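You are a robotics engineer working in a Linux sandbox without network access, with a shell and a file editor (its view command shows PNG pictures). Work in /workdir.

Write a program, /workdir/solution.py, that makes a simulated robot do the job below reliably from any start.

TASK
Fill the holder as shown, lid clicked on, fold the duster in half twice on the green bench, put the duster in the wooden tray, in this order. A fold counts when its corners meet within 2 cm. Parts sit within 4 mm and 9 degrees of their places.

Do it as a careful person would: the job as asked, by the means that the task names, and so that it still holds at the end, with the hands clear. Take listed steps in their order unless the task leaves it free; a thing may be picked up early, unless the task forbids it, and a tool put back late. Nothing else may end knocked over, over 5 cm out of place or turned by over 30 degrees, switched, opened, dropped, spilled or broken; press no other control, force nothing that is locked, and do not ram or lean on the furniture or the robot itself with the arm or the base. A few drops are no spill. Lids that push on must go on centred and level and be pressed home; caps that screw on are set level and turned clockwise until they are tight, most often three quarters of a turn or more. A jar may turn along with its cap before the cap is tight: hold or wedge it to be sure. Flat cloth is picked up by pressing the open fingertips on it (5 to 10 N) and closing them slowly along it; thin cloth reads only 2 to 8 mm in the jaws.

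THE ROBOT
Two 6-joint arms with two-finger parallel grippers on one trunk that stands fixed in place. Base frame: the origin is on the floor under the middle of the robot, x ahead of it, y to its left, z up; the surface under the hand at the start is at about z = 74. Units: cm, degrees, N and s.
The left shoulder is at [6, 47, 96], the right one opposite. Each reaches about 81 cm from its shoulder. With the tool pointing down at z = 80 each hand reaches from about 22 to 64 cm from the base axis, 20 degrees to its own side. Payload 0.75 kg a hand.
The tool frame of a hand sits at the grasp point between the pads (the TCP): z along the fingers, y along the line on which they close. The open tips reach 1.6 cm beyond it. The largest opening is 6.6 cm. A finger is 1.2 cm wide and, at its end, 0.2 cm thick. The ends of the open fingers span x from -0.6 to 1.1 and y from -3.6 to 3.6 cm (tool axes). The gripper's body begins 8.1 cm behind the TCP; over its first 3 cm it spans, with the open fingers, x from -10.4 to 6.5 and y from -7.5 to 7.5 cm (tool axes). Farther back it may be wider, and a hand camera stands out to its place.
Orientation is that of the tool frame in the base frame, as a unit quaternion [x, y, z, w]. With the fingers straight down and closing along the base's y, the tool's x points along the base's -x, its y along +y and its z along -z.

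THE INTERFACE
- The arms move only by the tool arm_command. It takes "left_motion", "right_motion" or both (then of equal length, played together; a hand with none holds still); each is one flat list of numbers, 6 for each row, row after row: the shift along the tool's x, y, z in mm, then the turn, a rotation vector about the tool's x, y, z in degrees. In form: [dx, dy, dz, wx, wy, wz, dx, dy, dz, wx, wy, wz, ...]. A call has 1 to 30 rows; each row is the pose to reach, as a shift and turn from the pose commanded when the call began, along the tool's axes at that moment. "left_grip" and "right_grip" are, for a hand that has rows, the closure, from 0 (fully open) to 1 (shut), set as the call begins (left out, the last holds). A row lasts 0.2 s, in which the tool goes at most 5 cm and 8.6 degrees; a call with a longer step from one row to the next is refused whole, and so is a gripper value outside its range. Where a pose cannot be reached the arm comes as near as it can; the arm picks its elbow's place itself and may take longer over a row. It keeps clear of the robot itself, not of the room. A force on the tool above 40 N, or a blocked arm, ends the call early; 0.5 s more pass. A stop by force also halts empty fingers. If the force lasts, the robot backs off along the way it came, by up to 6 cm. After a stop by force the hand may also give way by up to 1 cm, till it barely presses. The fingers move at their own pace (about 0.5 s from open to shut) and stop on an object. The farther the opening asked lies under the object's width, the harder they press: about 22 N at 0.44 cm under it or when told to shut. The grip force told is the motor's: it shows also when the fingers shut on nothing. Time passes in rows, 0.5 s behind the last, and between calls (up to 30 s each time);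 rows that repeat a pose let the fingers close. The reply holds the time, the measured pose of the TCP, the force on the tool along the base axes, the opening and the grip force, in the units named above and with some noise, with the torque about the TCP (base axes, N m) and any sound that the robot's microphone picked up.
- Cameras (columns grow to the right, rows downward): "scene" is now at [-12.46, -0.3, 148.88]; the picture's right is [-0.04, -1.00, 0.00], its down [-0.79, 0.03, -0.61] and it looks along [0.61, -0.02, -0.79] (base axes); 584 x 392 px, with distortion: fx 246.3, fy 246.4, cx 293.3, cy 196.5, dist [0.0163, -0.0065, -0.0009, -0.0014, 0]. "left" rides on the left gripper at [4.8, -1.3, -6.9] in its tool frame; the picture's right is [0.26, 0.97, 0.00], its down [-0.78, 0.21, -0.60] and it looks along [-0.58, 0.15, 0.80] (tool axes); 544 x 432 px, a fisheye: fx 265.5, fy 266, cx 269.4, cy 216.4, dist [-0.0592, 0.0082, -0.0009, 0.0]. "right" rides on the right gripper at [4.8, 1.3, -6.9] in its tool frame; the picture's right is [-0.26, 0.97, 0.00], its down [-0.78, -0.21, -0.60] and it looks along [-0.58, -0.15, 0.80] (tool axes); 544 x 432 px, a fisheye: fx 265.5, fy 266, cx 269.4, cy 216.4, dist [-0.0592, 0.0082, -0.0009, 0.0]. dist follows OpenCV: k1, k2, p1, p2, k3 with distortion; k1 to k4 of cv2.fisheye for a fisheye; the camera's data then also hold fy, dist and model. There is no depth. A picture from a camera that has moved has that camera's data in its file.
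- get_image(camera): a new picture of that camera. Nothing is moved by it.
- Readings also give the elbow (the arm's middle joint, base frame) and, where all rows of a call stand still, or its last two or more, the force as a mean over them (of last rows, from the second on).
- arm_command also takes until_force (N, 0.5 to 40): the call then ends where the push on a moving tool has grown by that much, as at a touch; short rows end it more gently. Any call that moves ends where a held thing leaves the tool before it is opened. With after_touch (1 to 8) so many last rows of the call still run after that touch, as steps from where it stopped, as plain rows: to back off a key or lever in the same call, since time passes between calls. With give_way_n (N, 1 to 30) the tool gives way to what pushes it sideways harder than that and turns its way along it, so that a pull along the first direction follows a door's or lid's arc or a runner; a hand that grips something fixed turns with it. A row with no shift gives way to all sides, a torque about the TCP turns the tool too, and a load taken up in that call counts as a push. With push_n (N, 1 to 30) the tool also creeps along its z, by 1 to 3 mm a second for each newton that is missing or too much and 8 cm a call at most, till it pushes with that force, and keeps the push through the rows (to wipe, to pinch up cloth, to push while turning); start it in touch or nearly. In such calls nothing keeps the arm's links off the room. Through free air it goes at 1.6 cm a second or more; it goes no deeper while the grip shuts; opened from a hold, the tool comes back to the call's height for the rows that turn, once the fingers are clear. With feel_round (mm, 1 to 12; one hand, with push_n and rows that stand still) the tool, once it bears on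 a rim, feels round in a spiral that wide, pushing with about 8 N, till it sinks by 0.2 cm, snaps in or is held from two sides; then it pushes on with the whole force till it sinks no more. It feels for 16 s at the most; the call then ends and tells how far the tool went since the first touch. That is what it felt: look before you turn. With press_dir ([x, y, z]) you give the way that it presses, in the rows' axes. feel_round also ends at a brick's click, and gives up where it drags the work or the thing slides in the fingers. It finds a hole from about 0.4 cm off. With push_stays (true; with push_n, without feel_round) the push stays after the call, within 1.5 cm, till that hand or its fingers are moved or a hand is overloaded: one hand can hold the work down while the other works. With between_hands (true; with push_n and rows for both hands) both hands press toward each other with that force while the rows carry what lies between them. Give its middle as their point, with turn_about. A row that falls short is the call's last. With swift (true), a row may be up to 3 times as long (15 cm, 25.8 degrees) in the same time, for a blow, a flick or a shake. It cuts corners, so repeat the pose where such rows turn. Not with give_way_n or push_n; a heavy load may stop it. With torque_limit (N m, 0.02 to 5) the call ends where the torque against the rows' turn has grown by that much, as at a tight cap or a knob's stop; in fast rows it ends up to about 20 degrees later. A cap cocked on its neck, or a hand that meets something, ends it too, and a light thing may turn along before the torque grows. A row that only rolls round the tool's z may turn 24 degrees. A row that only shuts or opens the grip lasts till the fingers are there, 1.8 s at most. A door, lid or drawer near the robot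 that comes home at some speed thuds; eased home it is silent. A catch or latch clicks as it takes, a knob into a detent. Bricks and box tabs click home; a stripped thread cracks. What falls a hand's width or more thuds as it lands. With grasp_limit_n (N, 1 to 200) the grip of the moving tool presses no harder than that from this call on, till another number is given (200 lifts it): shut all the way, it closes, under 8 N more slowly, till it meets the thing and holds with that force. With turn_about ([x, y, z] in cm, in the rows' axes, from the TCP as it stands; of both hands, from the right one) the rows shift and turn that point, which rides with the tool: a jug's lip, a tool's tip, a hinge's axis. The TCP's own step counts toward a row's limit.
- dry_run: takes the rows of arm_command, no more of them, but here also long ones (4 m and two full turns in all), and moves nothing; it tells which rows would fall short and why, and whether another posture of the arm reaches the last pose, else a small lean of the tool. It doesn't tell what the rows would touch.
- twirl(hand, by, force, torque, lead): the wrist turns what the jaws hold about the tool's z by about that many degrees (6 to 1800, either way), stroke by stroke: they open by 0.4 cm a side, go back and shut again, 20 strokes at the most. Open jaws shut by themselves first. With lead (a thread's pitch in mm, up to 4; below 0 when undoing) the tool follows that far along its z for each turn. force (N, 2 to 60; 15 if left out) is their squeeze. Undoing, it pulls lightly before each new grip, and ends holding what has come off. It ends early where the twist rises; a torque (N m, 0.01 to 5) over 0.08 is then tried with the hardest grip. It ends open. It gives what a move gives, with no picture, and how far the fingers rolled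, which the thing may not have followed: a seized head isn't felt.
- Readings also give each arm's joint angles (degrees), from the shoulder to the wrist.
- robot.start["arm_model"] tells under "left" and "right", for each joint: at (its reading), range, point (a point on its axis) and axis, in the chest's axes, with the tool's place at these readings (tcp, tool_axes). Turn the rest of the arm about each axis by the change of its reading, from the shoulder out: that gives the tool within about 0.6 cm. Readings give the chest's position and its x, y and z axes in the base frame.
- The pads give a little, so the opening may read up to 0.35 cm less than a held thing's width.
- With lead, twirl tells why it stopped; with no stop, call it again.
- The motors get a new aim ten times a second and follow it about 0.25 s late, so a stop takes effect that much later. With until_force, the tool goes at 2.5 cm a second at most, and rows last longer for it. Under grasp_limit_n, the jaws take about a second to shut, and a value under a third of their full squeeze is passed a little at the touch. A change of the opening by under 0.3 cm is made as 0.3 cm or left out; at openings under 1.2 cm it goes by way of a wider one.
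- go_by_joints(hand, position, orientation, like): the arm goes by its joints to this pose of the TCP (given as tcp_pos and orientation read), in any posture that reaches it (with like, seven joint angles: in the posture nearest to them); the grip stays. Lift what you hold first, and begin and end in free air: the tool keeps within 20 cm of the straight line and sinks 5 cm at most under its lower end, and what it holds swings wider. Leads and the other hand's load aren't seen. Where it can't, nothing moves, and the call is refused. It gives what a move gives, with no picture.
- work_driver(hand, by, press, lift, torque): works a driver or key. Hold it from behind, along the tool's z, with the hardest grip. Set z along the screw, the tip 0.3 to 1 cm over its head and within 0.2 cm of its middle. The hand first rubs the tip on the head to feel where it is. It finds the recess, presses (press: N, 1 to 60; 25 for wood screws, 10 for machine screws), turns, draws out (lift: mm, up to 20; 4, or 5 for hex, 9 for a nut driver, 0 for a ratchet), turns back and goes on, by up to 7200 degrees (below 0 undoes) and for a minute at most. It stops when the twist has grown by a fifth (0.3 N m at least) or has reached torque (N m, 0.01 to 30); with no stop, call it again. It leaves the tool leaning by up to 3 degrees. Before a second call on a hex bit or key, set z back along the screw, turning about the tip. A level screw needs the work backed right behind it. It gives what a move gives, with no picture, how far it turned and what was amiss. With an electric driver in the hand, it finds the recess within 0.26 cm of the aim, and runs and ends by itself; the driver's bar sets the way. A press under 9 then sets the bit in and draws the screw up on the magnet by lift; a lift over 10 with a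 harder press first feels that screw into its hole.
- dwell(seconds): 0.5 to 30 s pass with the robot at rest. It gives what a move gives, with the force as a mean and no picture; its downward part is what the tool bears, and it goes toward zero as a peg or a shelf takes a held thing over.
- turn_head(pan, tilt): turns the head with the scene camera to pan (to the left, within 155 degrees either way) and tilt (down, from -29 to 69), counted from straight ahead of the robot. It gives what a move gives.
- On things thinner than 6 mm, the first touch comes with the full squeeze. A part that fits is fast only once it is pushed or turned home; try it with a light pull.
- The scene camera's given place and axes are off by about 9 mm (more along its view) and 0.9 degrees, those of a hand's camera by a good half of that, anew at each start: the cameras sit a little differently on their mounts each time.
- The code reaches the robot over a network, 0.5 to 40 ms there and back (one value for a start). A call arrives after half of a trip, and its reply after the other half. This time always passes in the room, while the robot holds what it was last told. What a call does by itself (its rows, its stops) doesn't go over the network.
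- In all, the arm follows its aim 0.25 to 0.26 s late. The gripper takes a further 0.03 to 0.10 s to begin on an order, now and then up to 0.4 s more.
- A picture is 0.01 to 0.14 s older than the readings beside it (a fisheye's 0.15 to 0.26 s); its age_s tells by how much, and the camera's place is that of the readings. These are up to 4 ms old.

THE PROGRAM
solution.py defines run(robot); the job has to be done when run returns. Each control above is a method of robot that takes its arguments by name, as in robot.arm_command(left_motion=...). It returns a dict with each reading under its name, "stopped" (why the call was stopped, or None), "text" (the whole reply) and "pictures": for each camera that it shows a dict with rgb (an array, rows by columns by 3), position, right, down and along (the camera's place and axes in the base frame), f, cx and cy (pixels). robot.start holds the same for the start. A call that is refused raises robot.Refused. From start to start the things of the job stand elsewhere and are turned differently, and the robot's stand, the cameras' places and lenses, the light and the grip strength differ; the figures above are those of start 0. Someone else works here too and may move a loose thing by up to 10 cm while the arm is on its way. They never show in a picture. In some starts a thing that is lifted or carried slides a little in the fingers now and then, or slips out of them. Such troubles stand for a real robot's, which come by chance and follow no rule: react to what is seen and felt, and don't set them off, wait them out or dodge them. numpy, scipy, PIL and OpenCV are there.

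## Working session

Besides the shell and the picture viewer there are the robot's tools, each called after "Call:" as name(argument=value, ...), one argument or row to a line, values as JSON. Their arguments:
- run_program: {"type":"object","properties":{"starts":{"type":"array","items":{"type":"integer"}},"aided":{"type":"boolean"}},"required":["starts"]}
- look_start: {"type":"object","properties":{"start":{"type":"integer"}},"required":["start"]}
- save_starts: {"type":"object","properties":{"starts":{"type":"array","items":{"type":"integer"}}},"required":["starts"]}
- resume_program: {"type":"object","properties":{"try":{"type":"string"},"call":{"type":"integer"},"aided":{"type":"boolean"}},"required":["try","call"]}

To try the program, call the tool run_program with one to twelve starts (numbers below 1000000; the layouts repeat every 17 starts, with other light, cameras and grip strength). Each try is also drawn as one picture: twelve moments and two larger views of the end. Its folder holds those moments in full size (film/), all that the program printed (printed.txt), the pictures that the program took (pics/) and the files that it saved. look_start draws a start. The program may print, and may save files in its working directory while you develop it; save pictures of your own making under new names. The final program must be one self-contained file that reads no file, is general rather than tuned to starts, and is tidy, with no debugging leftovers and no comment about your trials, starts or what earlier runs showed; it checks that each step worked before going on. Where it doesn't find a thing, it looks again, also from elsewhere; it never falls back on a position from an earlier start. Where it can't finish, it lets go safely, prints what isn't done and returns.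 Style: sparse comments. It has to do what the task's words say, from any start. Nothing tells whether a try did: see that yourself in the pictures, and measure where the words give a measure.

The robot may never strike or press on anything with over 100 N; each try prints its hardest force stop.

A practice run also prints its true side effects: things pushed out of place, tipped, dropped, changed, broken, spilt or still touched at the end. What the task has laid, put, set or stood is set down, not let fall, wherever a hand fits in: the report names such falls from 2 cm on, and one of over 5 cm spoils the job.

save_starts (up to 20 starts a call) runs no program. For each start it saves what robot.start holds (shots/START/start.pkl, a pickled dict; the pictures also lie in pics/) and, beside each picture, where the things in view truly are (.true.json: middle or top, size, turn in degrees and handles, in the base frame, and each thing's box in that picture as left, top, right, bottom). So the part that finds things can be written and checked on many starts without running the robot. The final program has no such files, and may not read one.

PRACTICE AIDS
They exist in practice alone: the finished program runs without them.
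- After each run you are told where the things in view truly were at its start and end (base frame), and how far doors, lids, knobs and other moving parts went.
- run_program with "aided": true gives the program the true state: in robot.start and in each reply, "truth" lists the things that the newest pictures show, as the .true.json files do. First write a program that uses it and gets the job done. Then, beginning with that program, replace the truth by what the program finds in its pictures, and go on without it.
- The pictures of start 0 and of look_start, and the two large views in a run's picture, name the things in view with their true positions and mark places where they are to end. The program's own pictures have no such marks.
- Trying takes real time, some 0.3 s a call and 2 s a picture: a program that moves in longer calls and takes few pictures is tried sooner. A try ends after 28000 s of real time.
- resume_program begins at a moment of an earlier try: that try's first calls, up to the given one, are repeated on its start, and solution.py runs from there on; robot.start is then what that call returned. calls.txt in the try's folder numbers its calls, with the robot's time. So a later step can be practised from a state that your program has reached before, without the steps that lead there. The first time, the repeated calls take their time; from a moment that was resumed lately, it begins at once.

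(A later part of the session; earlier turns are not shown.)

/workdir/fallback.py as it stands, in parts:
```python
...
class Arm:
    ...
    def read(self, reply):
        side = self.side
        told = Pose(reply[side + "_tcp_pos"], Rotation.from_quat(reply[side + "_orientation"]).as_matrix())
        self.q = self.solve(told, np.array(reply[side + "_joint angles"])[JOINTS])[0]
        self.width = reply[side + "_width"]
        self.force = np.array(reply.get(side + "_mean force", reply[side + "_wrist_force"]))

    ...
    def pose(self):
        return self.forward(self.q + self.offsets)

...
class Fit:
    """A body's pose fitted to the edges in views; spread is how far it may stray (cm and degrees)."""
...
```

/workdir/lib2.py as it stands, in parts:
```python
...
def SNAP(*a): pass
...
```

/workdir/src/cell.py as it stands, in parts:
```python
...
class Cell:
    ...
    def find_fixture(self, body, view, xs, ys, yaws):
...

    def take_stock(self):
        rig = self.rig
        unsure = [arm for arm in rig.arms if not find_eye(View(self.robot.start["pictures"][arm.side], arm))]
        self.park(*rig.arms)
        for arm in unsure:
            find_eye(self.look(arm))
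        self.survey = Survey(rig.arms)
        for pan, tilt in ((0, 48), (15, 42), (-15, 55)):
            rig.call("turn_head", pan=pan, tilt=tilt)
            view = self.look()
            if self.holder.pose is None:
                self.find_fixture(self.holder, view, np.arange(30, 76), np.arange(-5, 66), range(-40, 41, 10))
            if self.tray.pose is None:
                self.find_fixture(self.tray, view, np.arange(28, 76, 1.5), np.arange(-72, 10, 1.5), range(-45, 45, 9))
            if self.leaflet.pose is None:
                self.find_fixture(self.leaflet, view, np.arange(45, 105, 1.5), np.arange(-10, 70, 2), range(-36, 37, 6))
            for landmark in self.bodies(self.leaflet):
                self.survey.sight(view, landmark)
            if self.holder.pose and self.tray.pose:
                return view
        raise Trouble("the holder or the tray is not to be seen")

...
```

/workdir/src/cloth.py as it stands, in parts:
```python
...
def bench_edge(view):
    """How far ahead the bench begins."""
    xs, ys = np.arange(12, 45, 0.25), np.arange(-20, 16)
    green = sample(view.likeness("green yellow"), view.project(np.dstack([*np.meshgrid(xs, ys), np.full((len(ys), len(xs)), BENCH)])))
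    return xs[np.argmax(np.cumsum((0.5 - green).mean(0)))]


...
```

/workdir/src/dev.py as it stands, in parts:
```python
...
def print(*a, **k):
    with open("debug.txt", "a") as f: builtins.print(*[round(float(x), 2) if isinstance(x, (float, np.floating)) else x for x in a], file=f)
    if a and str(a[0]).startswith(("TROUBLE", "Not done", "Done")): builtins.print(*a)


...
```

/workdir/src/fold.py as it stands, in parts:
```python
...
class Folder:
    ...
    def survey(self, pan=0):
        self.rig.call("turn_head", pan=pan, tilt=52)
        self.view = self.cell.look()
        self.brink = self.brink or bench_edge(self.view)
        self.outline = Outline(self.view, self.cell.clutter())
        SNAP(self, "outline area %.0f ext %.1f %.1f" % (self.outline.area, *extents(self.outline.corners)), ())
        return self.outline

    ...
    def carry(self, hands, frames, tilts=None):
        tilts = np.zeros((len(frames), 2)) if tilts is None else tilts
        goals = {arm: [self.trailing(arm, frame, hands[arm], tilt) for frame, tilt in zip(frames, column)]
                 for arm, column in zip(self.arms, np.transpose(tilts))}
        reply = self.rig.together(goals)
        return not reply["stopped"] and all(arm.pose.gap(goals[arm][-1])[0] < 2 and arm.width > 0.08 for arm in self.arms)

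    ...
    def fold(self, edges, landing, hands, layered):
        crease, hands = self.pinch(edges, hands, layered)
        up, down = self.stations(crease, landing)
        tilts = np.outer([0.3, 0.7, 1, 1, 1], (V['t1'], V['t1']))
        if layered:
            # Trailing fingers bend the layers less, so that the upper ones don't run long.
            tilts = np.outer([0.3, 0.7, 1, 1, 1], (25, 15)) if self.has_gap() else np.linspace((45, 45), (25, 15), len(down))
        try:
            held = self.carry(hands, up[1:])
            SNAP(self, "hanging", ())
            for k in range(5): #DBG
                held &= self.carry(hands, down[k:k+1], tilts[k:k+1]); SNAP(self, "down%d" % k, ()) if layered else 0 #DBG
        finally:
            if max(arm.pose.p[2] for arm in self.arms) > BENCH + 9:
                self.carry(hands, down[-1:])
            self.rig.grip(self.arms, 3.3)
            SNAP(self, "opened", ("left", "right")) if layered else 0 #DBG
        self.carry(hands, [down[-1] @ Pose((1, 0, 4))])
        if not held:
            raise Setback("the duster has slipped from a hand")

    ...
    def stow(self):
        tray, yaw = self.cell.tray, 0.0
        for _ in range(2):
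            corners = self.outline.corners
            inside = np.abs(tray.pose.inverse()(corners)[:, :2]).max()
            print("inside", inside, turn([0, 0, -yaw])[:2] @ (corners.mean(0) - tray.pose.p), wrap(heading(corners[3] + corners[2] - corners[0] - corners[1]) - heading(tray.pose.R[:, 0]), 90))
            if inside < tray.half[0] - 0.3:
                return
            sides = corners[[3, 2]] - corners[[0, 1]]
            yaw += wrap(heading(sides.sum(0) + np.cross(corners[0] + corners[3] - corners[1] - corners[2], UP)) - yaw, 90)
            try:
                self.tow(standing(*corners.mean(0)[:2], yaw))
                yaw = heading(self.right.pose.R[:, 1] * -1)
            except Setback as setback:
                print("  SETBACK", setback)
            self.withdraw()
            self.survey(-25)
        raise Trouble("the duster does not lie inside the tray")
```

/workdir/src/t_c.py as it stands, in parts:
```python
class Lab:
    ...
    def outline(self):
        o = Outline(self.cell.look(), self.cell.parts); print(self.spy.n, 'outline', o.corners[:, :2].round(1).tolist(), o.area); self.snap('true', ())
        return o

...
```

View /workdir/pics/a.png

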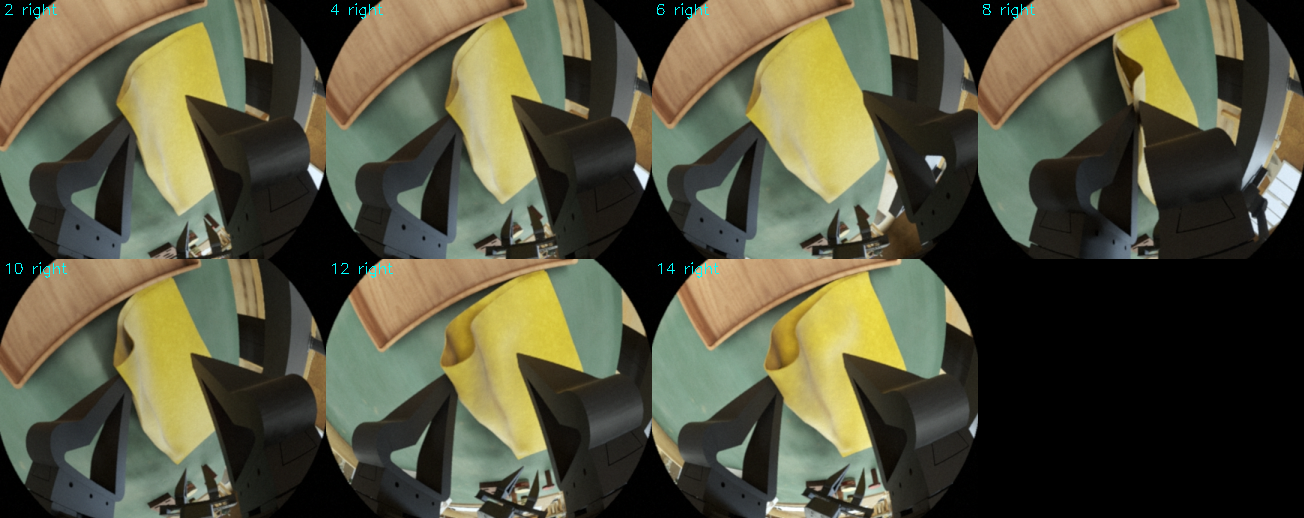

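```bash
cd /workdir; cat > t74.py <<'E'
import sys,glob,re,numpy as np
num=lambda l:[float(x) for x in re.findall(r'(?<![c\d-])-?\d+\.?\d*',l.replace('c1-2','cc').replace('c0','cc').replace('c2','cc').replace('c3','cc'))]
rows=[]
for a in sys.argv[1:]:
  for d in sorted(glob.glob('/workdir/runs/%s_*'%a),key=lambda d:int(d.split('start')[1])):
    T=open(d+'/debug.txt').read().split('\n')
    try:
        i=[k for k,l in enumerate(T) if 'outline' in l and 'c1-2' in l and float(l.split()[3])<800][0]
        o=num(T[i].split(' c3')[1]); rest=T[i:]
        rims=[num(l) for l in rest if l.startswith('  rim')][:2]
        p=num([l for l in rest if 'pinched' in l][0].split(' c3')[1])
        r=num([l for l in rest if 'outline' in l and 'ALL' in l][0].split(' x ')[1])
        nb=len([l for l in rest if ' heel' in l]); heel=np.mean(num([l for l in rest if ' heel' in l][-1])[2:4]) if nb else 0
        tilt=[num(l)[4] for l in rest if ' bear' in l][max(nb,1)-1]
        if any('SETBACK' in l or 'AGAIN' in l for l in rest[:30]): continue
    except IndexError: continue
    mid=o[1]+o[7]/2; midp=p[1]+p[7]/2
    rows.append((d.split('/')[-1].replace('start',''),rims[0][1]-mid,midp-mid,p[7],p[3]-o[3],p[5]-o[5],p[8],nb,heel,tilt,r[2],r[5],r[3],r[4]-r[5],r[1]-r[2],r[-1]))
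print('run     rim-mid dmid  len   dc0   dc1    w   nb  heel  tilt |  x     t    c0y  c12y  c12x  ALL')
for r in sorted(rows,key=lambda r:r[10]): print(r[0].ljust(7),' '.join('%5.1f'%v if k not in(5,7,8) else '%5.2f'%v for k,v in enumerate(r[1:])))
E
python t74.py 118 121 122 123
```

```text
run     rim-mid dmid  len   dc0   dc1    w   nb  heel  tilt |  x     t    c0y  c12y  c12x  ALL
122_9     0.2  -0.4 -30.0   0.0   0.1  0.31   2.0  0.40  0.07  -3.4   0.5   1.1  -0.4   1.2   4.4
123_3     0.4   0.7 -27.7   0.6   1.0  0.22   2.0  0.40  0.17  -2.4  -1.5  -0.2   1.0   1.2   2.8
118_12   -0.0   0.1 -30.2  -0.5   0.1  0.30   1.0  0.05 -0.12  -0.9   0.0   1.0   0.0   0.8   1.8
122_3     0.4   0.4 -30.1  -0.3   0.3  0.20   2.0  0.40 -0.18  -0.7   0.4   0.9  -1.5  -0.9   2.9
118_34    0.4   0.4 -30.3  -0.4  -0.2  0.76   1.0  0.50  0.05  -0.5   0.9   0.7  -1.4  -0.5   1.7
122_13    0.1   0.2 -30.2   0.6   0.5  0.66   1.0  0.50 -0.03  -0.5   0.6   0.6  -1.6  -0.4   2.0
118_13    0.1   0.4 -30.4   0.2  -0.1  0.53   1.0  0.50  0.21  -0.4   0.7  -0.2  -1.8  -0.5   1.9
121_13    0.2   0.3 -30.1   0.1  -0.1  0.59   2.0  0.45  0.04  -0.4   1.5   0.5   0.0   0.8   1.6
121_42    0.8   0.3 -30.3   0.1   0.0  0.76   1.0  0.50 -0.19  -0.4  -0.7   1.2   0.4   0.5   2.1
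122_8     0.9   0.0 -30.2   0.1  -0.1  0.79   1.0  0.45 -0.21  -0.4   1.8   0.8  -0.6   0.5   1.8
123_8     0.7   0.4 -30.0   0.1  -0.1  0.26   1.0  0.50  0.16  -0.3  -0.8   0.5  -0.7   0.2   2.0
118_3     0.3   0.4 -29.9  -0.1  -0.2  0.22   1.0  0.05  0.18  -0.2   0.0   1.0   0.4   1.6   1.8
118_4     0.1   0.2 -30.1   0.0  -0.1  0.35   1.0  0.35 -0.11  -0.2   1.3   0.8  -0.3   0.3   1.3
118_42    0.7   0.4 -30.0   0.0  -0.3  0.30   1.0  0.40  0.16  -0.2  -0.7   1.2  -0.1   0.4   2.0
121_0     0.4   0.3 -30.2  -0.3  -0.4  0.34   2.0  0.60 -0.10  -0.2   0.6   0.9   0.7   0.6   1.4
121_4     0.2   0.3 -29.9   0.1  -0.3  0.35   1.0  0.40  0.19  -0.2  -0.5   1.1   0.6   0.7   1.7
121_9     0.2   0.1 -30.1  -0.3  -0.1  0.22   1.0  0.50 -0.19  -0.2  -0.4   0.2   0.0   0.4   0.7
122_38    0.4   0.4 -30.0   0.1  -0.3  0.26   1.0  0.40 -0.07  -0.2  -0.2   0.6   0.2   0.5   1.0
122_42    0.8   0.1 -30.0   0.2   0.0  0.37   1.0  0.40  0.09  -0.2   1.3   0.7  -0.5   0.1   1.3
123_9     0.2   0.4 -30.1  -0.4   0.1  0.64   1.0  0.45  0.11  -0.2   0.3   1.1  -1.0  -0.1   2.0
123_34    0.4   0.3 -30.0   0.1  -0.1  0.26   1.0  0.30 -0.12  -0.2   0.6   0.1  -0.5   0.1   0.7
123_38    0.4   0.1 -29.9   0.1  -0.1  0.28   1.0  0.40 -0.02  -0.2   0.3   0.8  -0.3   0.2   0.9
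123_42    0.9   0.3 -30.2  -0.1  -0.2  0.30   1.0  0.50 -0.01  -0.2   0.1   0.8   0.3   0.4   0.8
118_38    0.3   0.1 -30.0   0.2  -0.4  0.26   1.0  0.55 -0.02  -0.1   0.6   1.1  -0.9   0.4   1.4
121_2     0.5   0.2 -29.9   0.0  -0.5  0.24   1.0  0.50  0.13  -0.1   0.0   1.4   0.1   0.7   1.6
122_4     0.2   0.0 -30.2   0.1   0.0  0.84   1.0  0.30  0.19  -0.1   0.5   1.1   0.1   0.6   1.2
122_34    0.4   0.0 -30.2   0.1   0.2  0.83   1.0  0.35  0.04  -0.1  -1.4   0.1  -0.1   1.0   1.8
123_4     0.1   0.2 -30.3  -0.1  -0.1  0.32   2.0  0.40 -0.10  -0.1   0.4   0.5  -0.5   0.3   0.7
118_8     0.7   0.2 -30.2  -0.2  -0.1  0.23   1.0  0.75 -0.12   0.0   0.1   0.4  -1.2  -0.3   1.6
118_9     0.2   0.3 -30.1   0.1   0.2  0.22   1.0  0.95  0.03   0.0  -0.8  -1.9  -0.1   1.3   3.1
121_12    0.1   0.1 -30.1  -0.1  -0.3  0.30   1.0  0.60 -0.05   0.0  -0.1   1.2   0.5   0.2   1.6
121_34    0.3   0.3 -30.2  -0.3   0.1  0.30   2.0  0.35 -0.12   0.0   1.4   1.2  -0.4   0.9   1.4
122_2     0.4   0.6 -30.1  -0.3   0.1  0.63   2.0  0.30  0.09   0.0   0.2   1.4   1.1   0.8   1.5
123_0     0.2   0.5 -30.3  -0.2   0.1  0.57   4.0  0.30  0.03   0.0   0.5   0.4  -0.7   0.5   0.9
122_0     0.3   0.3 -30.3  -0.6  -0.4  0.21   2.0  0.55  0.17   0.1   0.6   0.1  -0.2   2.2   2.4
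123_12    0.1  -0.1 -30.1   0.0  -0.2  0.43   1.0  0.35 -0.11   0.1   0.7   1.4   0.3   0.2   1.6
121_38    0.4   0.5 -30.1   0.2  -0.4  0.19   1.0  0.50 -0.00   0.2   1.4  -1.0  -1.5  -0.5   2.4
122_12    0.1  -0.0 -30.1   0.0  -0.2  0.24   2.0  0.45  0.07   0.3   2.2  -0.3  -0.2   0.8   2.6
```

```bash
cd /workdir; grep -h "^inside\|TROUBLE\|SETB" runs/122_*/debug.txt | grep -v "^inside [2-9][0-9]"; cat src/vision.py | sed -n 1,330p
```

```text
inside 8.53 [-0.46  0.94] -0.7
inside 9.77 [0.65 0.77] -10.32
inside 8.78 [-0.23  0.37] -5.73
inside 11.23 [ 1.22 -0.79] 12.86
inside 9.91 [0.55 0.05] 7.42
inside 9.39 [0.71 0.54] -3.02
inside 10.27 [ 0.88 -0.13] 7.21
inside 8.96 [-0.16  0.19] -4.03
inside 10.95 [0.54 1.29] -10.27
inside 10.34 [-0.11 -1.1 ] 5.15
inside 10.24 [-1.07 -1.2 ] 5.09
inside 10.13 [-0.2   0.66] 4.26


# ---------------------------------------------------------------- pictures

# Ranges of log(red/green), log(green/blue) and log(green), each counted from the bench's own colour.
COLOURS = {
    "green": ((-0.2, 0.07), (-0.12, 0.12), (-0.8, 0.5)),
    "yellow": ((0.12, 0.5), (0.27, 3.0), (-0.3, 2.0)),
    "sheen": ((0.2, 0.3), (0.25, 0.5), (0.2, 2.0)),
    "wax": ((0.18, 0.4), (0.13, 0.8), (0.0, 2.0)),
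    "red": ((0.4, 3.0), (-0.25, 0.08), (-2.0, 0.6)),
    "walnut": ((0.22, 0.5), (-0.08, 0.1), (-0.65, 0.2)),
    "umber": ((0.2, 0.6), (-0.1, 0.22), (-3.0, -0.6)),
    "amber": ((0.45, 1.0), (0.22, 1.5), (-1.3, 0.2)),
    "cream": ((0.11, 0.32), (-0.03, 0.26), (-0.4, 2.0)),
    "straw": ((0.18, 0.4), (0.2, 0.48), (-0.6, 2.0)),
    "beech": ((0.3, 0.56), (0.1, 0.32), (-1.1, 0.7)),
    "black": ((0.0, 0.26), (-0.22, 0.12), (-3.0, -0.85)),
    "grey": ((0.04, 0.2), (-0.26, -0.08), (-1.3, 0.3)),
    "paper": ((0.06, 0.32), (-0.3, -0.03), (0.25, 2.0)),
}

# The finger on the +y side with the jaws shut: corners of its sections, from the tip to the carriage.
FINGER = [((-0.19, 0.78), (0.0, 0.23), TIP), ((-1.45, 1.5), (0.33, 1.85), -1.8), ((-2.15, 1.9), (0.52, 2.55), -3.75),
          ((-2.5, 2.75), (0.6, 2.7), -4.7), ((-2.6, 2.9), (0.6, 2.7), -5.3), ((-2.1, 2.2), (0.6, 2.7), -6.6)]
FINGER_LINES = [((-0.19, -0.01, TIP), (-1.8, 0.43, -2.8), (0, 1, 0)),
                ((0.77, 0.23, TIP), (1.68, 2.11, -2.8), (-0.5, -1, 0)),
                ((-0.15, -0.01, TIP), (0.8, -0.01, TIP), (0, 0, -1))]


def sample(image, pixels, how=cv2.INTER_LINEAR):
    flat = np.asarray(pixels, np.float32).reshape(-1, 2)
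    grid = np.zeros((len(flat) // 512 + 1, 512, 2), np.float32)
    grid.reshape(-1, 2)[:len(flat)] = flat
    values = cv2.remap(image, grid, None, how).reshape(-1, *image.shape[2:])
    return values[:len(flat)].reshape(pixels.shape[:-1] + image.shape[2:])


class View:
    """One picture, with its lens, its colours and the pixels that the hand leaves free."""

    def __init__(self, picture, arm=None):
        self.lens = picture
        self.told = self.pose = camera_pose(picture)
        self.arm = arm
        rgb = np.ascontiguousarray(picture["rgb"], np.uint8)
        lab = cv2.cvtColor(rgb.astype(np.float32) / 255, cv2.COLOR_RGB2LAB)
        self.lab = cv2.GaussianBlur(lab * np.float32([1.5, 1.5, 1.5]), (0, 0), 0.6)
        logs = np.log(cv2.GaussianBlur(rgb.astype(np.float32), (0, 0), 0.7) + 12)
        self.tones = np.dstack([logs[..., 0] - logs[..., 1], logs[..., 1] - logs[..., 2], logs[..., 1]])
        self.maps = {}
        self.lit = np.ones(rgb.shape[:2], np.uint8)
        if arm:
            self.width, self.q = arm.width, arm.q
            rows, columns = np.indices(self.lit.shape)
            radius = np.hypot(columns - picture["cx"], rows - picture["cy"])
            rim = np.percentile(radius[rgb.max(2) > 45], 99.5)
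            self.lit = (radius < rim).astype(np.uint8)
        self.free = self.lit
        self.refresh()
        self.tones -= self.bench_tone()

    def refresh(self):
        if not self.arm:
            return
        self.tool = self.arm.forward(self.q + self.arm.offsets)
        self.pose = self.tool @ self.arm.eye
        hidden = np.zeros_like(self.lit)
        for side in (-1, 1):
            rings = [np.array([[x, side * (y + self.width / 2), z] for x in xs for y in ys]) for xs, ys, z in FINGER]
            for a, b in zip(rings, rings[1:]):
                for s in np.arange(4) / 4:
                    piece = np.r_[a + s * (b - a), a + (s + 0.25) * (b - a)]
                    cv2.fillConvexPoly(hidden, cv2.convexHull(self.project(self.tool(piece)).astype(np.int32)), 1)
        self.free = self.lit & (1 - cv2.dilate(hidden, np.ones((7, 7), np.uint8)))

    def bench_tone(self):
        spots = np.mgrid[25:95:0.7, -65:65:0.7, BENCH:BENCH + 1].reshape(3, -1).T
        pixels = self.project(spots)
        tones = sample(self.tones, pixels[self.sees(pixels)])
        if len(tones) < 50:
            tones = self.tones[self.free > 0]
        unlike = tones[:, 0] + np.maximum(0, np.abs(tones[:, 1] - 0.17) - 0.15) + np.maximum(0, 4.2 - tones[:, 2])
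        tone = np.median(tones[unlike <= np.percentile(unlike, 12)], 0)
        for _ in range(4):
            near = (np.abs(tones - tone) < (0.07, 0.07, 0.5)).all(1)
            tone = np.median(tones[near], 0) if near.any() else tone
        return tone

    def project(self, points):
        x, y, z = np.moveaxis((points - self.pose.p) @ self.pose.R, -1, 0)
        k = self.lens["dist"]
        if self.lens["model"] == "fisheye":
            radius = np.hypot(x, y) + 1e-9
            angle = np.minimum(np.arctan2(radius, z), 1.8)
            a2 = angle * angle
            gain = angle * (1 + a2 * (k[0] + a2 * (k[1] + a2 * (k[2] + a2 * k[3])))) / radius
            x, y = x * gain, y * gain
        else:
            z = np.maximum(z, 0.5 * np.hypot(x, y))
            x, y = x / z, y / z
            r2 = x * x + y * y
            gain = 1 + r2 * (k[0] + r2 * k[1])
            x, y = (x * gain + 2 * k[2] * x * y + k[3] * (r2 + 2 * x * x),
                    y * gain + 2 * k[3] * x * y + k[2] * (r2 + 2 * y * y))
        return np.stack([x * self.lens["f"] + self.lens["cx"], y * self.lens["fy"] + self.lens["cy"]], -1)

    def on_plane(self, points, z):
        """Where the lines of sight through the points meet the level z."""
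        rays = points - self.pose.p
        return self.pose.p + rays * (z - self.pose.p[2]) / rays[..., 2:]

    def sees(self, pixels):
        return sample(self.free, pixels, cv2.INTER_NEAREST) > 0

    def likeness(self, colours):
        """How well each pixel fits one of the colours named, from 0 to 1."""
        if colours not in self.maps:
            fits = []
            for name in colours.split():
                low, high = np.float32(COLOURS[name]).T
                beyond = np.maximum(0, np.maximum(low - self.tones, self.tones - high)) / np.float32([0.045, 0.05, 0.15])
                fits.append(np.exp(-(beyond ** 2).sum(2)))
            self.maps[colours] = np.max(fits, 0)
        return self.maps[colours]


# ---------------------------------------------------------------- shapes

class Body:
    """A rigid thing. Its surface is given as points, its edges as points with the face beside them."""

    symmetry = halo = last_seen = None
    channels = (1.0, 1.0, 1.0)

    def __init__(self, name):
        self.name = name
        self.pose = None
        self.skin_rows, self.edge_rows, self.colours = [], [], []

    def colour_index(self, colours):
        if colours not in self.colours:
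            self.colours.append(colours)
        return self.colours.index(colours)

    def add_skin(self, points, normals, colours):
        index = np.full(len(points), self.colour_index(colours))
        self.skin_rows.append(np.c_[points, np.broadcast_to(normals, points.shape), index])

    def add_edge(self, points, tangents, inward, normals, colours):
        vectors = [np.broadcast_to(v, points.shape) for v in (tangents, inward, normals)]
        self.edge_rows.append(np.column_stack([points, *vectors, np.full(len(points), self.colour_index(colours))]))

    def add_border(self, corners, normal, colours, spacing, sign=1):
        """Straight edges round a face, or with sign -1 round a hole in it."""
        corners = np.array(corners, float)
        for a, b in zip(corners, np.roll(corners, -1, 0)):
            n = max(2, int(np.linalg.norm(b - a) / spacing))
            inward = unit(np.cross(normal, b - a))
            inward *= sign * np.sign(inward @ (corners.mean(0) - a))
            self.add_edge(a + np.outer((np.arange(n) + 1) / (n + 1), b - a), unit(b - a), inward, normal, colours)

    def add_block(self, half_x, half_y, height, top, sides, spacing):
        foot = np.array([[half_x, half_y, 0], [-half_x, half_y, 0], [-half_x, -half_y, 0], [half_x, -half_y, 0]])
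        self.add_border(foot + height * UP, UP, top, spacing)
        for a, b in zip(foot, np.roll(foot, -1, 0)) if sides else ():
            self.add_border([a, b, b + height * UP, a + height * UP], unit(a + b), sides, spacing)

    def finish(self):
        self.skin, self.edges = np.vstack(self.skin_rows), np.vstack(self.edge_rows)

    def contour(self, eye):
        """The edges seen from eye, in the body's own frame."""
        facing = (unit(eye - self.edges[:, :3]) * self.edges[:, 9:12]).sum(1)
        return self.edges[facing > 0.12]

    def surround(self, R, rays):
        """Points just outside the outline, where the bench is expected to show."""
        if self.halo is not None:
            return self.halo @ R.T
        axis = R[:, 2]
        across = unit(np.cross(axis, rays))[:, None]
        ahead = unit(np.cross(rays, across[:, 0]))[:, None]
        levels = np.linspace(0, self.height, 5)[:, None] * axis
        wide = 1.2 * self.radius + 0.5
        long = wide * np.abs(rays @ axis)[:, None, None] + 0.5
        return np.concatenate([levels + wide * across, levels - wide * across,
                               levels[-1] + long * ahead, levels[0] - long * ahead], 1)

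    def depth_outside(self, points):
        """Roughly how far points in the body's own frame lie outside it."""
        across = np.abs(points[..., :2]) - self.half
        along = np.abs(points[..., 2] - self.height / 2) - self.height / 2
        beyond = np.concatenate([across, along[..., None]], -1)
        return np.linalg.norm(np.maximum(beyond, 0), axis=-1) + np.minimum(beyond.max(-1), 0)

    def solid(self):
        """Points all through the body."""
        r = self.radius
        points = np.mgrid[-r:r:7j, -r:r:7j, 0:self.height:9j].reshape(3, -1).T
        return points[self.depth_outside(points) < 0.25]

    def hides(self, points, eye):
        rays = points[:, None] + unit(eye - points)[:, None] * (0.2 + 16 * np.linspace(0, 1, 36)[:, None] ** 1.6)
        return (self.depth_outside(self.pose.inverse()(rays)) < -0.04).any(1)


def ring(n):
    angles = (np.arange(n) + 0.5) * 2 * np.pi / n
    out = np.c_[np.cos(angles), np.sin(angles), np.zeros(n)]
    return out, np.cross(UP, out)


class Turned(Body):
    """A round thing, from its profile: rows of radius, height and the colours up to the next row."""

    def __init__(self, name, profile):
        super().__init__(name)
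        self.radii, self.levels = np.array([row[:2] for row in profile], float).T
        self.radius, self.height = self.radii.max(), self.levels.max()
        self.bands = []
        for i, (r0, z0, colours) in enumerate(profile[:-1]):
            if not colours:
                continue
            r1, z1 = profile[i + 1][:2]
            length = np.hypot(r1 - r0, z1 - z0)
            dr, dz = (r1 - r0) / length, (z1 - z0) / length
            self.bands.append((r0, z0, dr, dz, length, self.colour_index(colours)))
            for r, z, sign, neighbour in ((r0, z0, 1, profile[i - 1]), (r1, z1, -1, profile[i + 1])):
                if r > 0 and neighbour[2] != colours:
                    out, along = ring(int(12 + 14 * r))
                    self.add_edge(r * out + z * UP, along, sign * (dr * out + dz * UP), dz * out - dr * UP, colours)
            n = int(np.ceil(length / 1.0))
            for s in (np.arange(n) + 0.5) * length / n:
                out = ring(int(4 + 4 * (r0 + s * dr)))[0]
                self.add_skin((r0 + s * dr) * out + (z0 + s * dz) * UP, dz * out - dr * UP, colours)
        self.finish()

    def contour(self, eye):
        rows = [super().contour(eye)]
        for r0, z0, dr, dz, length, index in self.bands:
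            cosine = (r0 + dr * (eye[2] - z0) / (dz + 1e-9)) / np.hypot(*eye[:2])
            if abs(cosine) > 0.92 or length < 0.6:
                continue
            s = np.arange(0.2, length - 0.1, 0.3)[:, None]
            for angle in np.arctan2(eye[1], eye[0]) + np.array([-1, 1]) * np.arccos(cosine):
                out = np.array([np.cos(angle), np.sin(angle), 0])
                normal, along = dz * out - dr * UP, dr * out + dz * UP
                rest = np.tile(np.r_[along, -normal, normal, index], (len(s), 1))
                rows.append(np.c_[r0 * out + z0 * UP + s * along, rest])
        return np.vstack(rows)

    def depth_outside(self, points):
        z = points[..., 2]
        across = np.hypot(points[..., 0], points[..., 1]) - np.interp(z, self.levels[:-1], self.radii[:-1])
        along = np.abs(z - self.height / 2) - self.height / 2
        return np.hypot(np.maximum(across, 0), np.maximum(along, 0)) + np.minimum(np.maximum(across, along), 0)


class Eased(Body):
    """A square block with rounded edges, given by their centre lines; only its outline is sharp enough to fit."""

    symmetry = 90

    def add_rounds(self, points, tangent, faces, colours):
        for yaw in range(0, 360, 90):
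            R = turn([0, 0, yaw])
            self.add_edge(np.array(points) @ R.T, R @ tangent, R @ faces[0], R @ faces[1], colours)

    def contour(self, eye):
        rows = self.edges
        ray = unit(eye - rows[:, :3])
        outline = (ray * rows[:, 6:9]).sum(1) * (ray * rows[:, 9:12]).sum(1) < 0
        rows, out = rows[outline], unit(np.cross(rows[:, 3:6], ray))[outline]
        out *= np.sign((out * (rows[:, 6:9] + rows[:, 9:12])).sum(1))[:, None]
        points = rows[:, :3] - self.depth_outside(rows[:, :3])[:, None] * out
        return np.c_[points, rows[:, 3:6], -out, out, rows[:, 12]]


class Stick(Eased):
    half, radius, height = (0.8, 0.8), 0.8, 6.2

    def __init__(self, name, colours):
        super().__init__(name)
        self.add_rounds([[0.62, 0.62, z] for z in np.arange(0.4, 5.9, 0.25)], UP, (AHEAD, LEFT), colours)
        for z, face in ((0.18, -UP), (6.02, UP)):
            self.add_rounds([[0.62, y, z] for y in np.linspace(-0.5, 0.5, 7)], LEFT, (AHEAD, face), colours)
        side = np.array([[0.8, y, z] for y in (-0.35, 0.35) for z in np.arange(0.6, 6, 1.0)])
        for yaw in range(0, 360, 90):
            self.add_skin(side @ turn([0, 0, yaw]).T, turn([0, 0, yaw]) @ AHEAD, colours)
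        self.add_skin(0.45 * ring(4)[0] + self.height * UP, UP, colours)
        self.finish()


class Holder(Body):
    """The block's +y end has the tin's socket; its +x side is the far one in the leaflet."""

    symmetry, half, height = 360, (4.0, 11.5), 2.38
    sockets = {"tin": (0, 7.6, 2.7), "bottle": (0, 0.8, 1.9), "brush": (0, -4.6, 1.5),
               "pale stick": (-2.1, -9.4, 0.9), "dark stick": (2.1, -9.4, 0.9)}

    def __init__(self):
        super().__init__("holder")
        self.add_block(*self.half, self.height, "walnut", None, 0.4)
        top = np.mgrid[-3.3:3.4:1.1, -10.8:10.9:1.2, self.height:self.height + 1].reshape(3, -1).T
        for name, (x, y, r) in self.sockets.items():
            centre = np.array([x, y, self.height])
            if "stick" in name:
                self.add_border(centre + r * 2 ** 0.5 * ring(4)[0], UP, "walnut", 0.25, -1)
            else:
                out, along = ring(int(12 + 14 * r))
                self.add_edge(centre + r * out, along, out, UP, "walnut")
            self.add_skin(centre + 0.5 * r * ring(10)[0], UP, "umber walnut" if r > 2 else "umber")
            top = top[np.linalg.norm(top - centre, axis=1) > r + 0.4]
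        self.add_skin(top, UP, "walnut")
        self.finish()
        self.halo = halo(4.9, 12.4, self.height)


class Tray(Eased):
    half, height, floor = (12.5, 12.5), 3.0, 0.5
    channels = (0.0, 1.3, 0.0)

    def __init__(self):
        super().__init__("tray")
        for x, z, face in ((12.22, 2.7, UP), (11.93, 0.54, -UP)):
            self.add_rounds([[x, y, z] for y in np.linspace(-10.5, 10.5, 31)], LEFT, (AHEAD, face), "beech walnut umber")
        self.add_skin(np.mgrid[-11.5:11.6:2.3, -11.5:11.6:2.3, 2.5:3].reshape(3, -1).T, UP, "beech umber walnut")
        self.finish()
        self.halo = halo(14.0, 14.0, 1.5)
```

```bash
cd /workdir; sed -n 330,524p src/vision.py; cat src/survey.py
```

```text
        self.halo = halo(14.0, 14.0, 1.5)


class Leaflet(Body):
    """An A3 card that leans back; its frame lies in the middle of its foot."""

    slope, height = np.array([0.451, 0.0, 0.892]), 26.6

    def __init__(self):
        super().__init__("leaflet")
        normal, side = np.array([-0.892, 0.0, 0.451]), np.array([0.0, 1.0, 0.0])
        corners = [21 * side, -21 * side, 29.7 * self.slope - 21 * side, 29.7 * self.slope + 21 * side]
        self.add_border(corners, normal, "paper", 1.0)
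        self.add_skin(np.array([s * self.slope + y * side for s in (1, 2, 9, 16, 28) for y in range(-20, 21, 2)]), normal, "paper")
        self.finish()
        self.halo = np.array([[-1.5, y, 0] for y in range(-20, 21, 2)] + [[x, y, 0] for x in range(0, 12) for y in (-23, 23)])

    def depth_outside(self, points):
        x, y, z = np.moveaxis(points, -1, 0)
        return np.max([0.451 * z - 0.892 * x, np.abs(y) - 21, z - self.height], 0)


def halo(half_x, half_y, z):
    """Points just outside a block, where the bench is expected to show."""
    xs, ys = np.arange(-half_x, half_x, 1.0), np.arange(-half_y, half_y, 1.0)
    return np.array([[s * x, s * half_y, z] for x in xs for s in (-1, 1)] + [[s * half_x, s * y, z] for y in ys for s in (-1, 1)])


class Fingers(Body):
    """The outline of both fingers, in the tool frame."""

    def __init__(self, width):
        super().__init__("fingers")
        for side in (-1, 1):
            for a, b, inward in FINGER_LINES:
                a, b = (np.array([x, side * (y + width / 2), z]) for x, y, z in (a, b))
                n = int(5 * np.linalg.norm(b - a))
                points = a + np.outer((np.arange(n) + 1) / (n + 1), b - a)
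                self.add_edge(points, unit(b - a), np.multiply(inward, (1, side, 1)), UP, "black grey")
        self.edges = np.vstack(self.edge_rows)

    def contour(self, eye):
        return self.edges


def make_parts():
    return [
        Turned("tin", [(2.6, 0, None), (2.6, 1.27, "red beech"), (2.6, 2.9, None), (2.6, 4.05, None),
                       (2.35, 4.2, "wax"), (0, 4.2, None)]),
        Turned("lid", [(2.85, -0.05, "red"), (2.85, 1.04, None), (2.75, 1.2, "red walnut"), (0, 1.2, None)]),
        Turned("bottle", [(1.8, 0.15, "umber black amber"), (1.8, 1.95, "cream"), (1.8, 5.22, "amber"),
                          (1.8, 6.0, "amber"), (0.85, 7.5, None), (1.02, 7.8, "black"), (1.02, 9.35, None),
                          (1.0, 9.4, "grey black"), (0, 9.4, None)]),
        Turned("brush", [(1.38, 0.2, "beech umber"), (1.4, 2.35, "beech umber"), (0.84, 5.05, "beech umber"),
                         (1.11, 6.58, None), (1.11, 8.22, "cream straw"), (1.39, 11.2, "cream"), (0, 11.2, None)]),
        Stick("dark stick", "umber walnut"),
        Stick("pale stick", "straw cream"),
    ]


# ---------------------------------------------------------------- finding and fitting

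def appearance(body, R, places, views, others=()):
    """For each place: how well the body shows there, turned by R (1 at best), and how much of it is in view."""
    points, normals, index = body.skin[:, :3] @ R.T, body.skin[:, 3:6] @ R.T, body.skin[:, 6]
    gains, weights = np.zeros(len(places)), np.zeros(len(places))
    for view in views:
        free = view.free & (1 - covered(view, others))
        ray = unit(view.pose.p - places - points.mean(0))
        facing = np.maximum(ray @ normals.T - 0.1, 0)
        pixels = view.project(places[:, None] + points)
        weight = facing * sample(free, pixels, cv2.INTER_NEAREST) / (facing.sum(1)[:, None] + 1e-6)
        fit = np.zeros(weight.shape)
        for i, colours in enumerate(body.colours):
            fit[:, index == i] = sample(view.likeness(colours), pixels[:, index == i])
        share = weight.sum(1)
        pixels = view.project(places[:, None] + body.surround(R, ray))
        around = sample(free, pixels, cv2.INTER_NEAREST)
        clutter = (around * (1 - sample(view.likeness("green"), pixels))).sum(1)
        gains += (weight * (2 * fit - 1)).sum(1) - 0.7 * share * (clutter + 0.5) / (around.sum(1) + 1)
        weights += share
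    return gains / (weights + 0.15 * len(views) ** 0.5), weights


def covered(view, bodies):
    mask = np.zeros_like(view.free)
    for body in bodies:
        points = body.pose(np.r_[body.skin[:, :3], body.edges[:, :3]])
        cv2.fillConvexPoly(mask, cv2.convexHull(view.project(points).astype(np.int32)), 1)
    return mask


def search(body, views, xs, ys, turns, z=BENCH, others=()):
    """The best score and pose of the body on a grid of places, for any of the rotations given."""
    places = np.array([[x, y, z] for x in xs for y in ys])
    best = (-np.inf, None)
    for R in turns:
        scores = appearance(body, R, places, views, others)[0]
        if scores.max() > best[0]:
            best = (scores.max(), Pose(places[scores.argmax()], R))
    return best


def spun(body, pose, yaw):
    """The pose turned about the upright through the body's middle."""
    middle = body.height / 2 * UP
    R = turn([0, 0, yaw]) @ pose.R
    return Pose(pose(middle) - R @ middle, R)


def search_near(body, views, pose, reach, step, yaws=(0,), others=()):
    offsets = np.arange(-reach, reach + step / 2, step)
    found = [search(body, views, p.p[0] + offsets, p.p[1] + offsets, [p.R], p.p[2], others)
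             for p in (spun(body, pose, yaw) for yaw in yaws)]
    return max(found, key=lambda pair: pair[0])


def best_fit(fits):
    return max(fits, key=lambda fit: fit.merit)


def match_edges(body, pose, view, reach, others):
    """Pairs the body's visible edge points with the picture's edges within reach pixels."""
    rows = body.contour(pose.inverse()(view.pose.p))
    points = pose(rows[:, :3])
    pixels = view.project(points)
    own = isinstance(body, Fingers)
    keep = sample(view.lit if own else view.free, pixels, cv2.INTER_NEAREST) > 0
    for other in others:
        keep[keep] = ~other.hides(points[keep], view.pose.p)
    if isinstance(body, Turned):
        before, body.pose = body.pose, pose
        keep[keep] = ~body.hides(points[keep], view.pose.p)
        body.pose = before
    rows, points, pixels = rows[keep], points[keep], pixels[keep]
    along = unit(view.project(points + 0.01 * rows[:, 3:6] @ pose.R.T) - pixels)
    across = np.c_[-along[:, 1], along[:, 0]]
    across *= np.sign((across * (view.project(points + 0.01 * rows[:, 6:9] @ pose.R.T) - pixels)).sum(1))[:, None]
    steps = np.arange(-reach - 1.0, reach + 1.1, 0.5)
    track = pixels[:, None] + across[:, None] * steps[:, None]
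    profile = sum(sample(view.lab, track + k * along[:, None]) for k in (-1.2, 0, 1.2)) / 3
    slope = np.linalg.norm((profile[:, 2:] - profile[:, :-2]) * body.channels, axis=2)
    steps, track = steps[1:-1], track[:, 1:-1]
    fit = np.zeros(slope.shape)
    for i, colours in enumerate(body.colours):
        mine = rows[:, 12] == i
        fit[mine] = sample(view.likeness(colours), track[mine] + 2 * across[mine, None])
    peak = np.zeros(slope.shape, bool)
    peak[:, 1:-1] = (slope[:, 1:-1] >= slope[:, :-2]) & (slope[:, 1:-1] > slope[:, 2:])
    peak &= sample(view.lit if own else view.free, track, cv2.INTER_NEAREST) > 0
    merit = peak * (slope > 3) * np.sqrt(slope) * (0.25 + fit) * np.exp(-0.5 * (steps / reach) ** 2)
    n, i = np.arange(len(rows)), np.clip(merit.argmax(1), 1, len(steps) - 2)
    a, b, c = slope[n, i - 1], slope[n, i], slope[n, i + 1]
    found = merit[n, i] > 0
    offset = steps[i] + 0.25 * (a - c) / np.minimum(a - 2 * b + c, -1e-6)
    weight = np.minimum(b / 10, 1) * (0.3 + 0.7 * fit[n, i])
    return rows[found, :3], (pixels + across * offset[:, None])[found], across[found], weight[found], len(rows)


class Fit:
    """A body's pose fitted to the edges in views; spread is how far it may stray (cm and degrees)."""

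    def __init__(self, body, views, guess, spread, reaches=(6, 4, 2.5, 2), others=(), pivot=(0, 0, 0), start=None):
        stiffness = np.diag(1 / np.square(spread))
        pose = start or guess
        nearest = min(np.linalg.norm(pose(body.edges[:, :3].mean(0)) - view.pose.p) for view in views)
        zoom = 1.0 if isinstance(body, Fingers) else np.clip(14 / nearest, 1.0, 1.6)
        for reach in zoom * np.array(reaches):
            matches = [match_edges(body, pose, view, reach, others) for view in views]
            for _ in range(4):
                J, misses, weights = self.equations(pose, pivot, views, matches)
                scale = max(0.5, reach / 4)
                weights = weights / (1 + (misses / scale) ** 2) / (2.5 * scale) ** 2
                self.information = J.T @ (J * weights[:, None])
                strayed = np.r_[pose(pivot) - guess(pivot), turn_of(pose.R @ guess.R.T)]
                x = -np.linalg.solve(self.information + stiffness, J.T @ (weights * misses) + stiffness @ strayed)
                R = turn(x[3:]) @ pose.R
                pose = Pose(pose(pivot) + x[:3] - R @ pivot, R)
        self.pose = pose
        self.expected = sum(match[4] for match in matches)
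        self.support = (np.abs(misses) < zoom).sum() / max(self.expected, 25)
        self.merit = (1 / (1 + (2 * misses / zoom) ** 2)).sum() / max(self.expected, 25)
        self.doubt = np.sqrt(np.diag(np.linalg.inv(self.information + stiffness)))

    @staticmethod
    def equations(pose, pivot, views, matches):
        blocks = []
        for view, (local, pixels, across, weight, _) in zip(views, matches):
            points = pose(local)
            now = view.project(points)
            slope = np.column_stack([((view.project(points + 1e-3 * e) - now) * across).sum(1) / 1e-3 for e in np.eye(3)])
            spin = np.radians(np.cross(points - pose(pivot), slope))
            blocks.append(np.c_[slope, spin, ((now - pixels) * across).sum(1), weight])
        table = np.vstack(blocks)
        return table[:, :6], table[:, 6], table[:, 7]


# ---------------------------------------------------------------- calibration

def find_eye(view):
    """Sets where the hand camera really sits, from the outline of the open fingers."""
    arm, fingers = view.arm, Fingers(view.width)
    tool = view.pose @ arm.mount.inverse()
    fits = [Fit(fingers, [view], tool.shifted(tool.R @ (x, y, z)), [0.6] * 3 + [0.3] * 3, (25, 15, 8, 4, 2, 2), pivot=arm.mount.p)
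            for x in (-0.6, 0.6) for y in (-0.3, 0.3) for z in (-0.9, 0, 0.9)]
    best = max(fits, key=lambda fit: fit.support)
    best = Fit(fingers, [view], tool, [0.5] * 3 + [0.3] * 3, (2, 2), pivot=arm.mount.p, start=best.pose)
    if best.support > 0.6:
        arm.eye = best.pose.inverse() @ view.pose
    view.refresh()
    return best.support > 0.6


class Sighting:
    """A landmark's pose as one view shows it, with the weight that this deserves."""

    def __init__(self, view, body, fit):
        self.view, self.body = view, body
        self.axes = view.pose.R
        self.camera = fit.pose.inverse() @ view.pose
        self.seen = fit.pose
        play = np.square([0.12] * 3 + [0.15] * 3 if view.arm else [0.03] * 6)
        self.whiten = np.linalg.cholesky(np.linalg.inv(np.linalg.inv(fit.information + 1e-3 * np.eye(6)) + np.diag(play))).T

    def misfit(self, camera, landmark):
        shown, told = self.seen @ self.camera, self.seen @ landmark.inverse() @ camera
        return self.whiten @ np.r_[told.p - shown.p, turn_of(told.R @ shown.R.T)]


class Survey:
    """Finds the joint offsets and camera errors that make all sightings of the landmarks agree."""

    def __init__(self, arms):
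        self.arms = arms
        self.sightings = []
        self.eyes = {arm: arm.eye for arm in arms}
        self.x = np.zeros(12 * len(arms) + 6)
        self.spread = np.r_[np.tile([3, 1.5, 1.5, 4, 2, 4] + [0.1] * 3 + [0.2] * 3, len(arms)), [1.0] * 3 + [0.8] * 3]

    def head_pose(self, view, x=None):
        x = self.x if x is None else x
        return view.told @ Pose().nudged(x[-6:])

    def sight(self, view, body, others=(), rough=False):
        """Adds a sighting of a landmark; with rough, the view may be off by several degrees."""
        guesses = [body.pose]
        if rough:
            found = search_near(body, [view], body.pose, 6, 1.0, range(-12, 13, 4), others)[1]
            guesses = [search_near(body, [view], found, 1, 0.33, (-2, 0, 2), others)[1]]
        spread = [1.5] * 3 + [4.0] * 3 if view.arm else [1.0] * 6
        fits = [Fit(body, [view], guess, spread, reaches, others, guess.inverse()(view.pose.p))
                for guess in guesses for reaches in ((12, 8, 6, 4, 2.5, 2), (5, 4, 3, 2.5, 2))]
        fit = max(fits, key=lambda fit: fit.support)
        if fit.support < 0.55 or fit.expected < 60:
            return None
        self.sightings.append(Sighting(view, body, fit))
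        return fit

    def solve(self):
        bodies = list({sighting.body.name: sighting.body for sighting in self.sightings}.values())
        count = len(self.x)

        def unpack(x):
            hands = {arm: (x[12 * i:12 * i + 6], self.eyes[arm].nudged(x[12 * i + 6:12 * i + 12]))
                     for i, arm in enumerate(self.arms)}
            return hands, {body: standing(*row) for body, row in zip(bodies, x[count:].reshape(-1, 3))}

        def misfits(x):
            hands, places = unpack(x)
            rows = [x[:count] / self.spread]
            for sighting in self.sightings:
                view = sighting.view
                if view.arm:
                    offsets, eye = hands[view.arm]
                    camera = view.arm.forward(view.q + offsets) @ eye
                else:
                    camera = self.head_pose(view, x[:count])
                rows.append(sighting.misfit(camera, places[sighting.body]))
            return np.concatenate(rows)

        x = np.r_[self.x, np.ravel([[*body.pose.p[:2], heading(body.pose.R[:, 0])] for body in bodies])]
        for scale in (30, 8, 3, 3):
            now = misfits(x)
            J = np.array([(misfits(x + 1e-3 * e) - now) / 1e-3 for e in np.eye(len(x))]).T
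            step = np.zeros(len(x))
            for _ in range(6):
                self.sizes = np.linalg.norm((now + J @ step)[count:].reshape(-1, 6), axis=1)
                weights = np.r_[np.ones(count), np.repeat(1 / (1 + (self.sizes / scale) ** 2), 6)]
                step = -np.linalg.solve(J.T @ (J * weights[:, None]), J.T @ (weights * now))
            x = x + step
        self.x = x[:count]
        hands, places = unpack(x)
        for arm in self.arms:
            arm.offsets, arm.eye = hands[arm]
        for body in bodies:
            body.pose = places[body]
```

```bash
cd /workdir; for a in 122 123; do for d in runs/${a}_*; do grep -E "outline area [56]" $d/debug.txt | head -1 | sed 's/.* c0 //'; done | tr '\n' '|'; echo; done
python - <<'E'
p='src/fold.py'; s=open(p).read()
a=s.index("            for k in range(5): #DBG"); b=s.index("        finally:\n            if max(arm.pose")
s=s[:a]+'''            # The pauses let the hem stop swinging.
            for frame, tilt in zip(down, tilts):
                held &= self.carry(hands, [frame], [tilt])
'''+s[b:]
s=s.replace('''            SNAP(self, "opened", ("left", "right")) if layered else 0 #DBG
''','')
s=s.replace('''        self.brink = self.brink or bench_edge(self.view)
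''','''        self.brink = self.brink or bench_edge(self.view)
        self.cell.review_tray(self.view)
''')
s=s.replace("        for _ in range(2):\n            corners = self.outline.corners","        for _ in range(4):\n            corners = self.outline.corners")
open(p,'w').write(s)
p='src/cell.py'; s=open(p).read()
s=s.replace('''    def take_stock(self):''','''    def review_tray(self, view):
        """Looks for the tray anew if the view doesn't show it where it stood."""
        tray, offsets = self.tray, np.arange(-12, 13, 1.5)
        support = Fit(tray, [view], tray.pose, [0.4] * 6, (3, 2, 1.5)).support
        print("  tray", support)
        if support < 0.45:
            self.find_fixture(tray, view, tray.pose.p[0] + offsets, tray.pose.p[1] + offsets, range(-45, 45, 9))

    def take_stock(self):''')
open(p,'w').write(s)
E
cat lib2.py; ls runs | grep -E "^(05[0-9]|119)" | tr '\n' ' '
```

```text
-0.1 0.7 c1-2 0 0.8 c2 -0.1 -34.4|-0.4 0.8 c1-2 -0.4 0.7 c2 0.3 -34.3|-0.3 0.6 c1-2 -0.1 0.6 c2 -0.2 -34.4|-0.3 1.0 c1-2 -0.2 0.5 c2 0 -33.9|-0.3 0.8 c1-2 -0.4 0.7 c2 -0.3 -34.3|-0.2 0.7 c1-2 0 0.7 c2 -0.3 -34.4|-0.3 0.7 c1-2 0 0.6 c2 -0.3 -34.3|-0.4 0.7 c1-2 0.1 0.7 c2 -0.7 -34.4|-0.5 0.8 c1-2 -0.2 0.7 c2 -1.4 -34.3|-0.3 0.8 c1-2 -0.1 0.6 c2 -1.0 -34.2|-0.2 0.9 c1-2 0 0.8 c2 -0.6 -34.3|0.1 0.9 c1-2 -0.1 0.9 c2 -0.2 -34.4|
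-0.2 0.6 c1-2 0 0.7 c2 -0.5 -34.4|-0.5 0.8 c1-2 -0.4 0.8 c2 0.7 -34.4|0 0.9 c1-2 -1.9 -0.2 c2 5.2 -26.2|-0.3 0.8 c1-2 -0.4 0.7 c2 0 -34.3|-0.3 0.6 c1-2 0.1 0.5 c2 -0.2 -34.3|-0.1 0.8 c1-2 0 0.6 c2 -0.3 -34.3|-0.4 0.7 c1-2 0 0.6 c2 -0.2 -34.3|-0.3 0.9 c1-2 -0.2 0.7 c2 0 -34.2|-0.2 0.7 c1-2 -0.1 0.6 c2 -0.6 -34.3|-0.2 1.1 c1-2 -0.4 1.0 c2 -0.6 -34.4|
import os
os.environ['MODS']='core vision survey cell fill cloth fold'
exec(open('/workdir/lib.py').read())
def SNAP(*a): pass
def DESC(h): return ''
def cell_of(d):
    R=Replay(d); S=pickle.load(open(d+'/log.pkl','rb'))['state']
    if S is None: S=pickle.load(open(d+'/filled.pkl','rb'))
    now=R.start; R.start=S['start']; cell=Cell(R); R.start=now
    cell.survey=Survey(cell.rig.arms); cell.survey.x=S['x']
    for a,(o,e,lag) in zip(cell.rig.arms,S['arms']): a.offsets,a.eye,a.lag=o,Pose(*e),lag
    for b,p in zip((cell.holder,cell.tray,cell.leaflet,*cell.parts),S['bodies']): b.pose=p and Pose(*p)
    return cell
def looks(cell):
    """call numbers of left/right picture pairs taken before a pinch"""
    L=cell.robot.log
    cam=lambda i: L[i][1].get('camera') if i<len(L) else None
    return [i+1 for i in range(len(L)) if cam(i)=='left' and cam(i+1)=='right' and L[i-1][1].get('grasp_limit_n') is None]
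050_start4 051_start14 052_start14 053_start14 054_start0 054_start12 054_start14 054_start3 054_start4 054_start9 055_start34 055_start35 055_start36 055_start37 055_start38 055_start39 055_start41 055_start42 055_start44 055_start47 056_start12 057_start12 058_start38 059_start38 119_start51 
```

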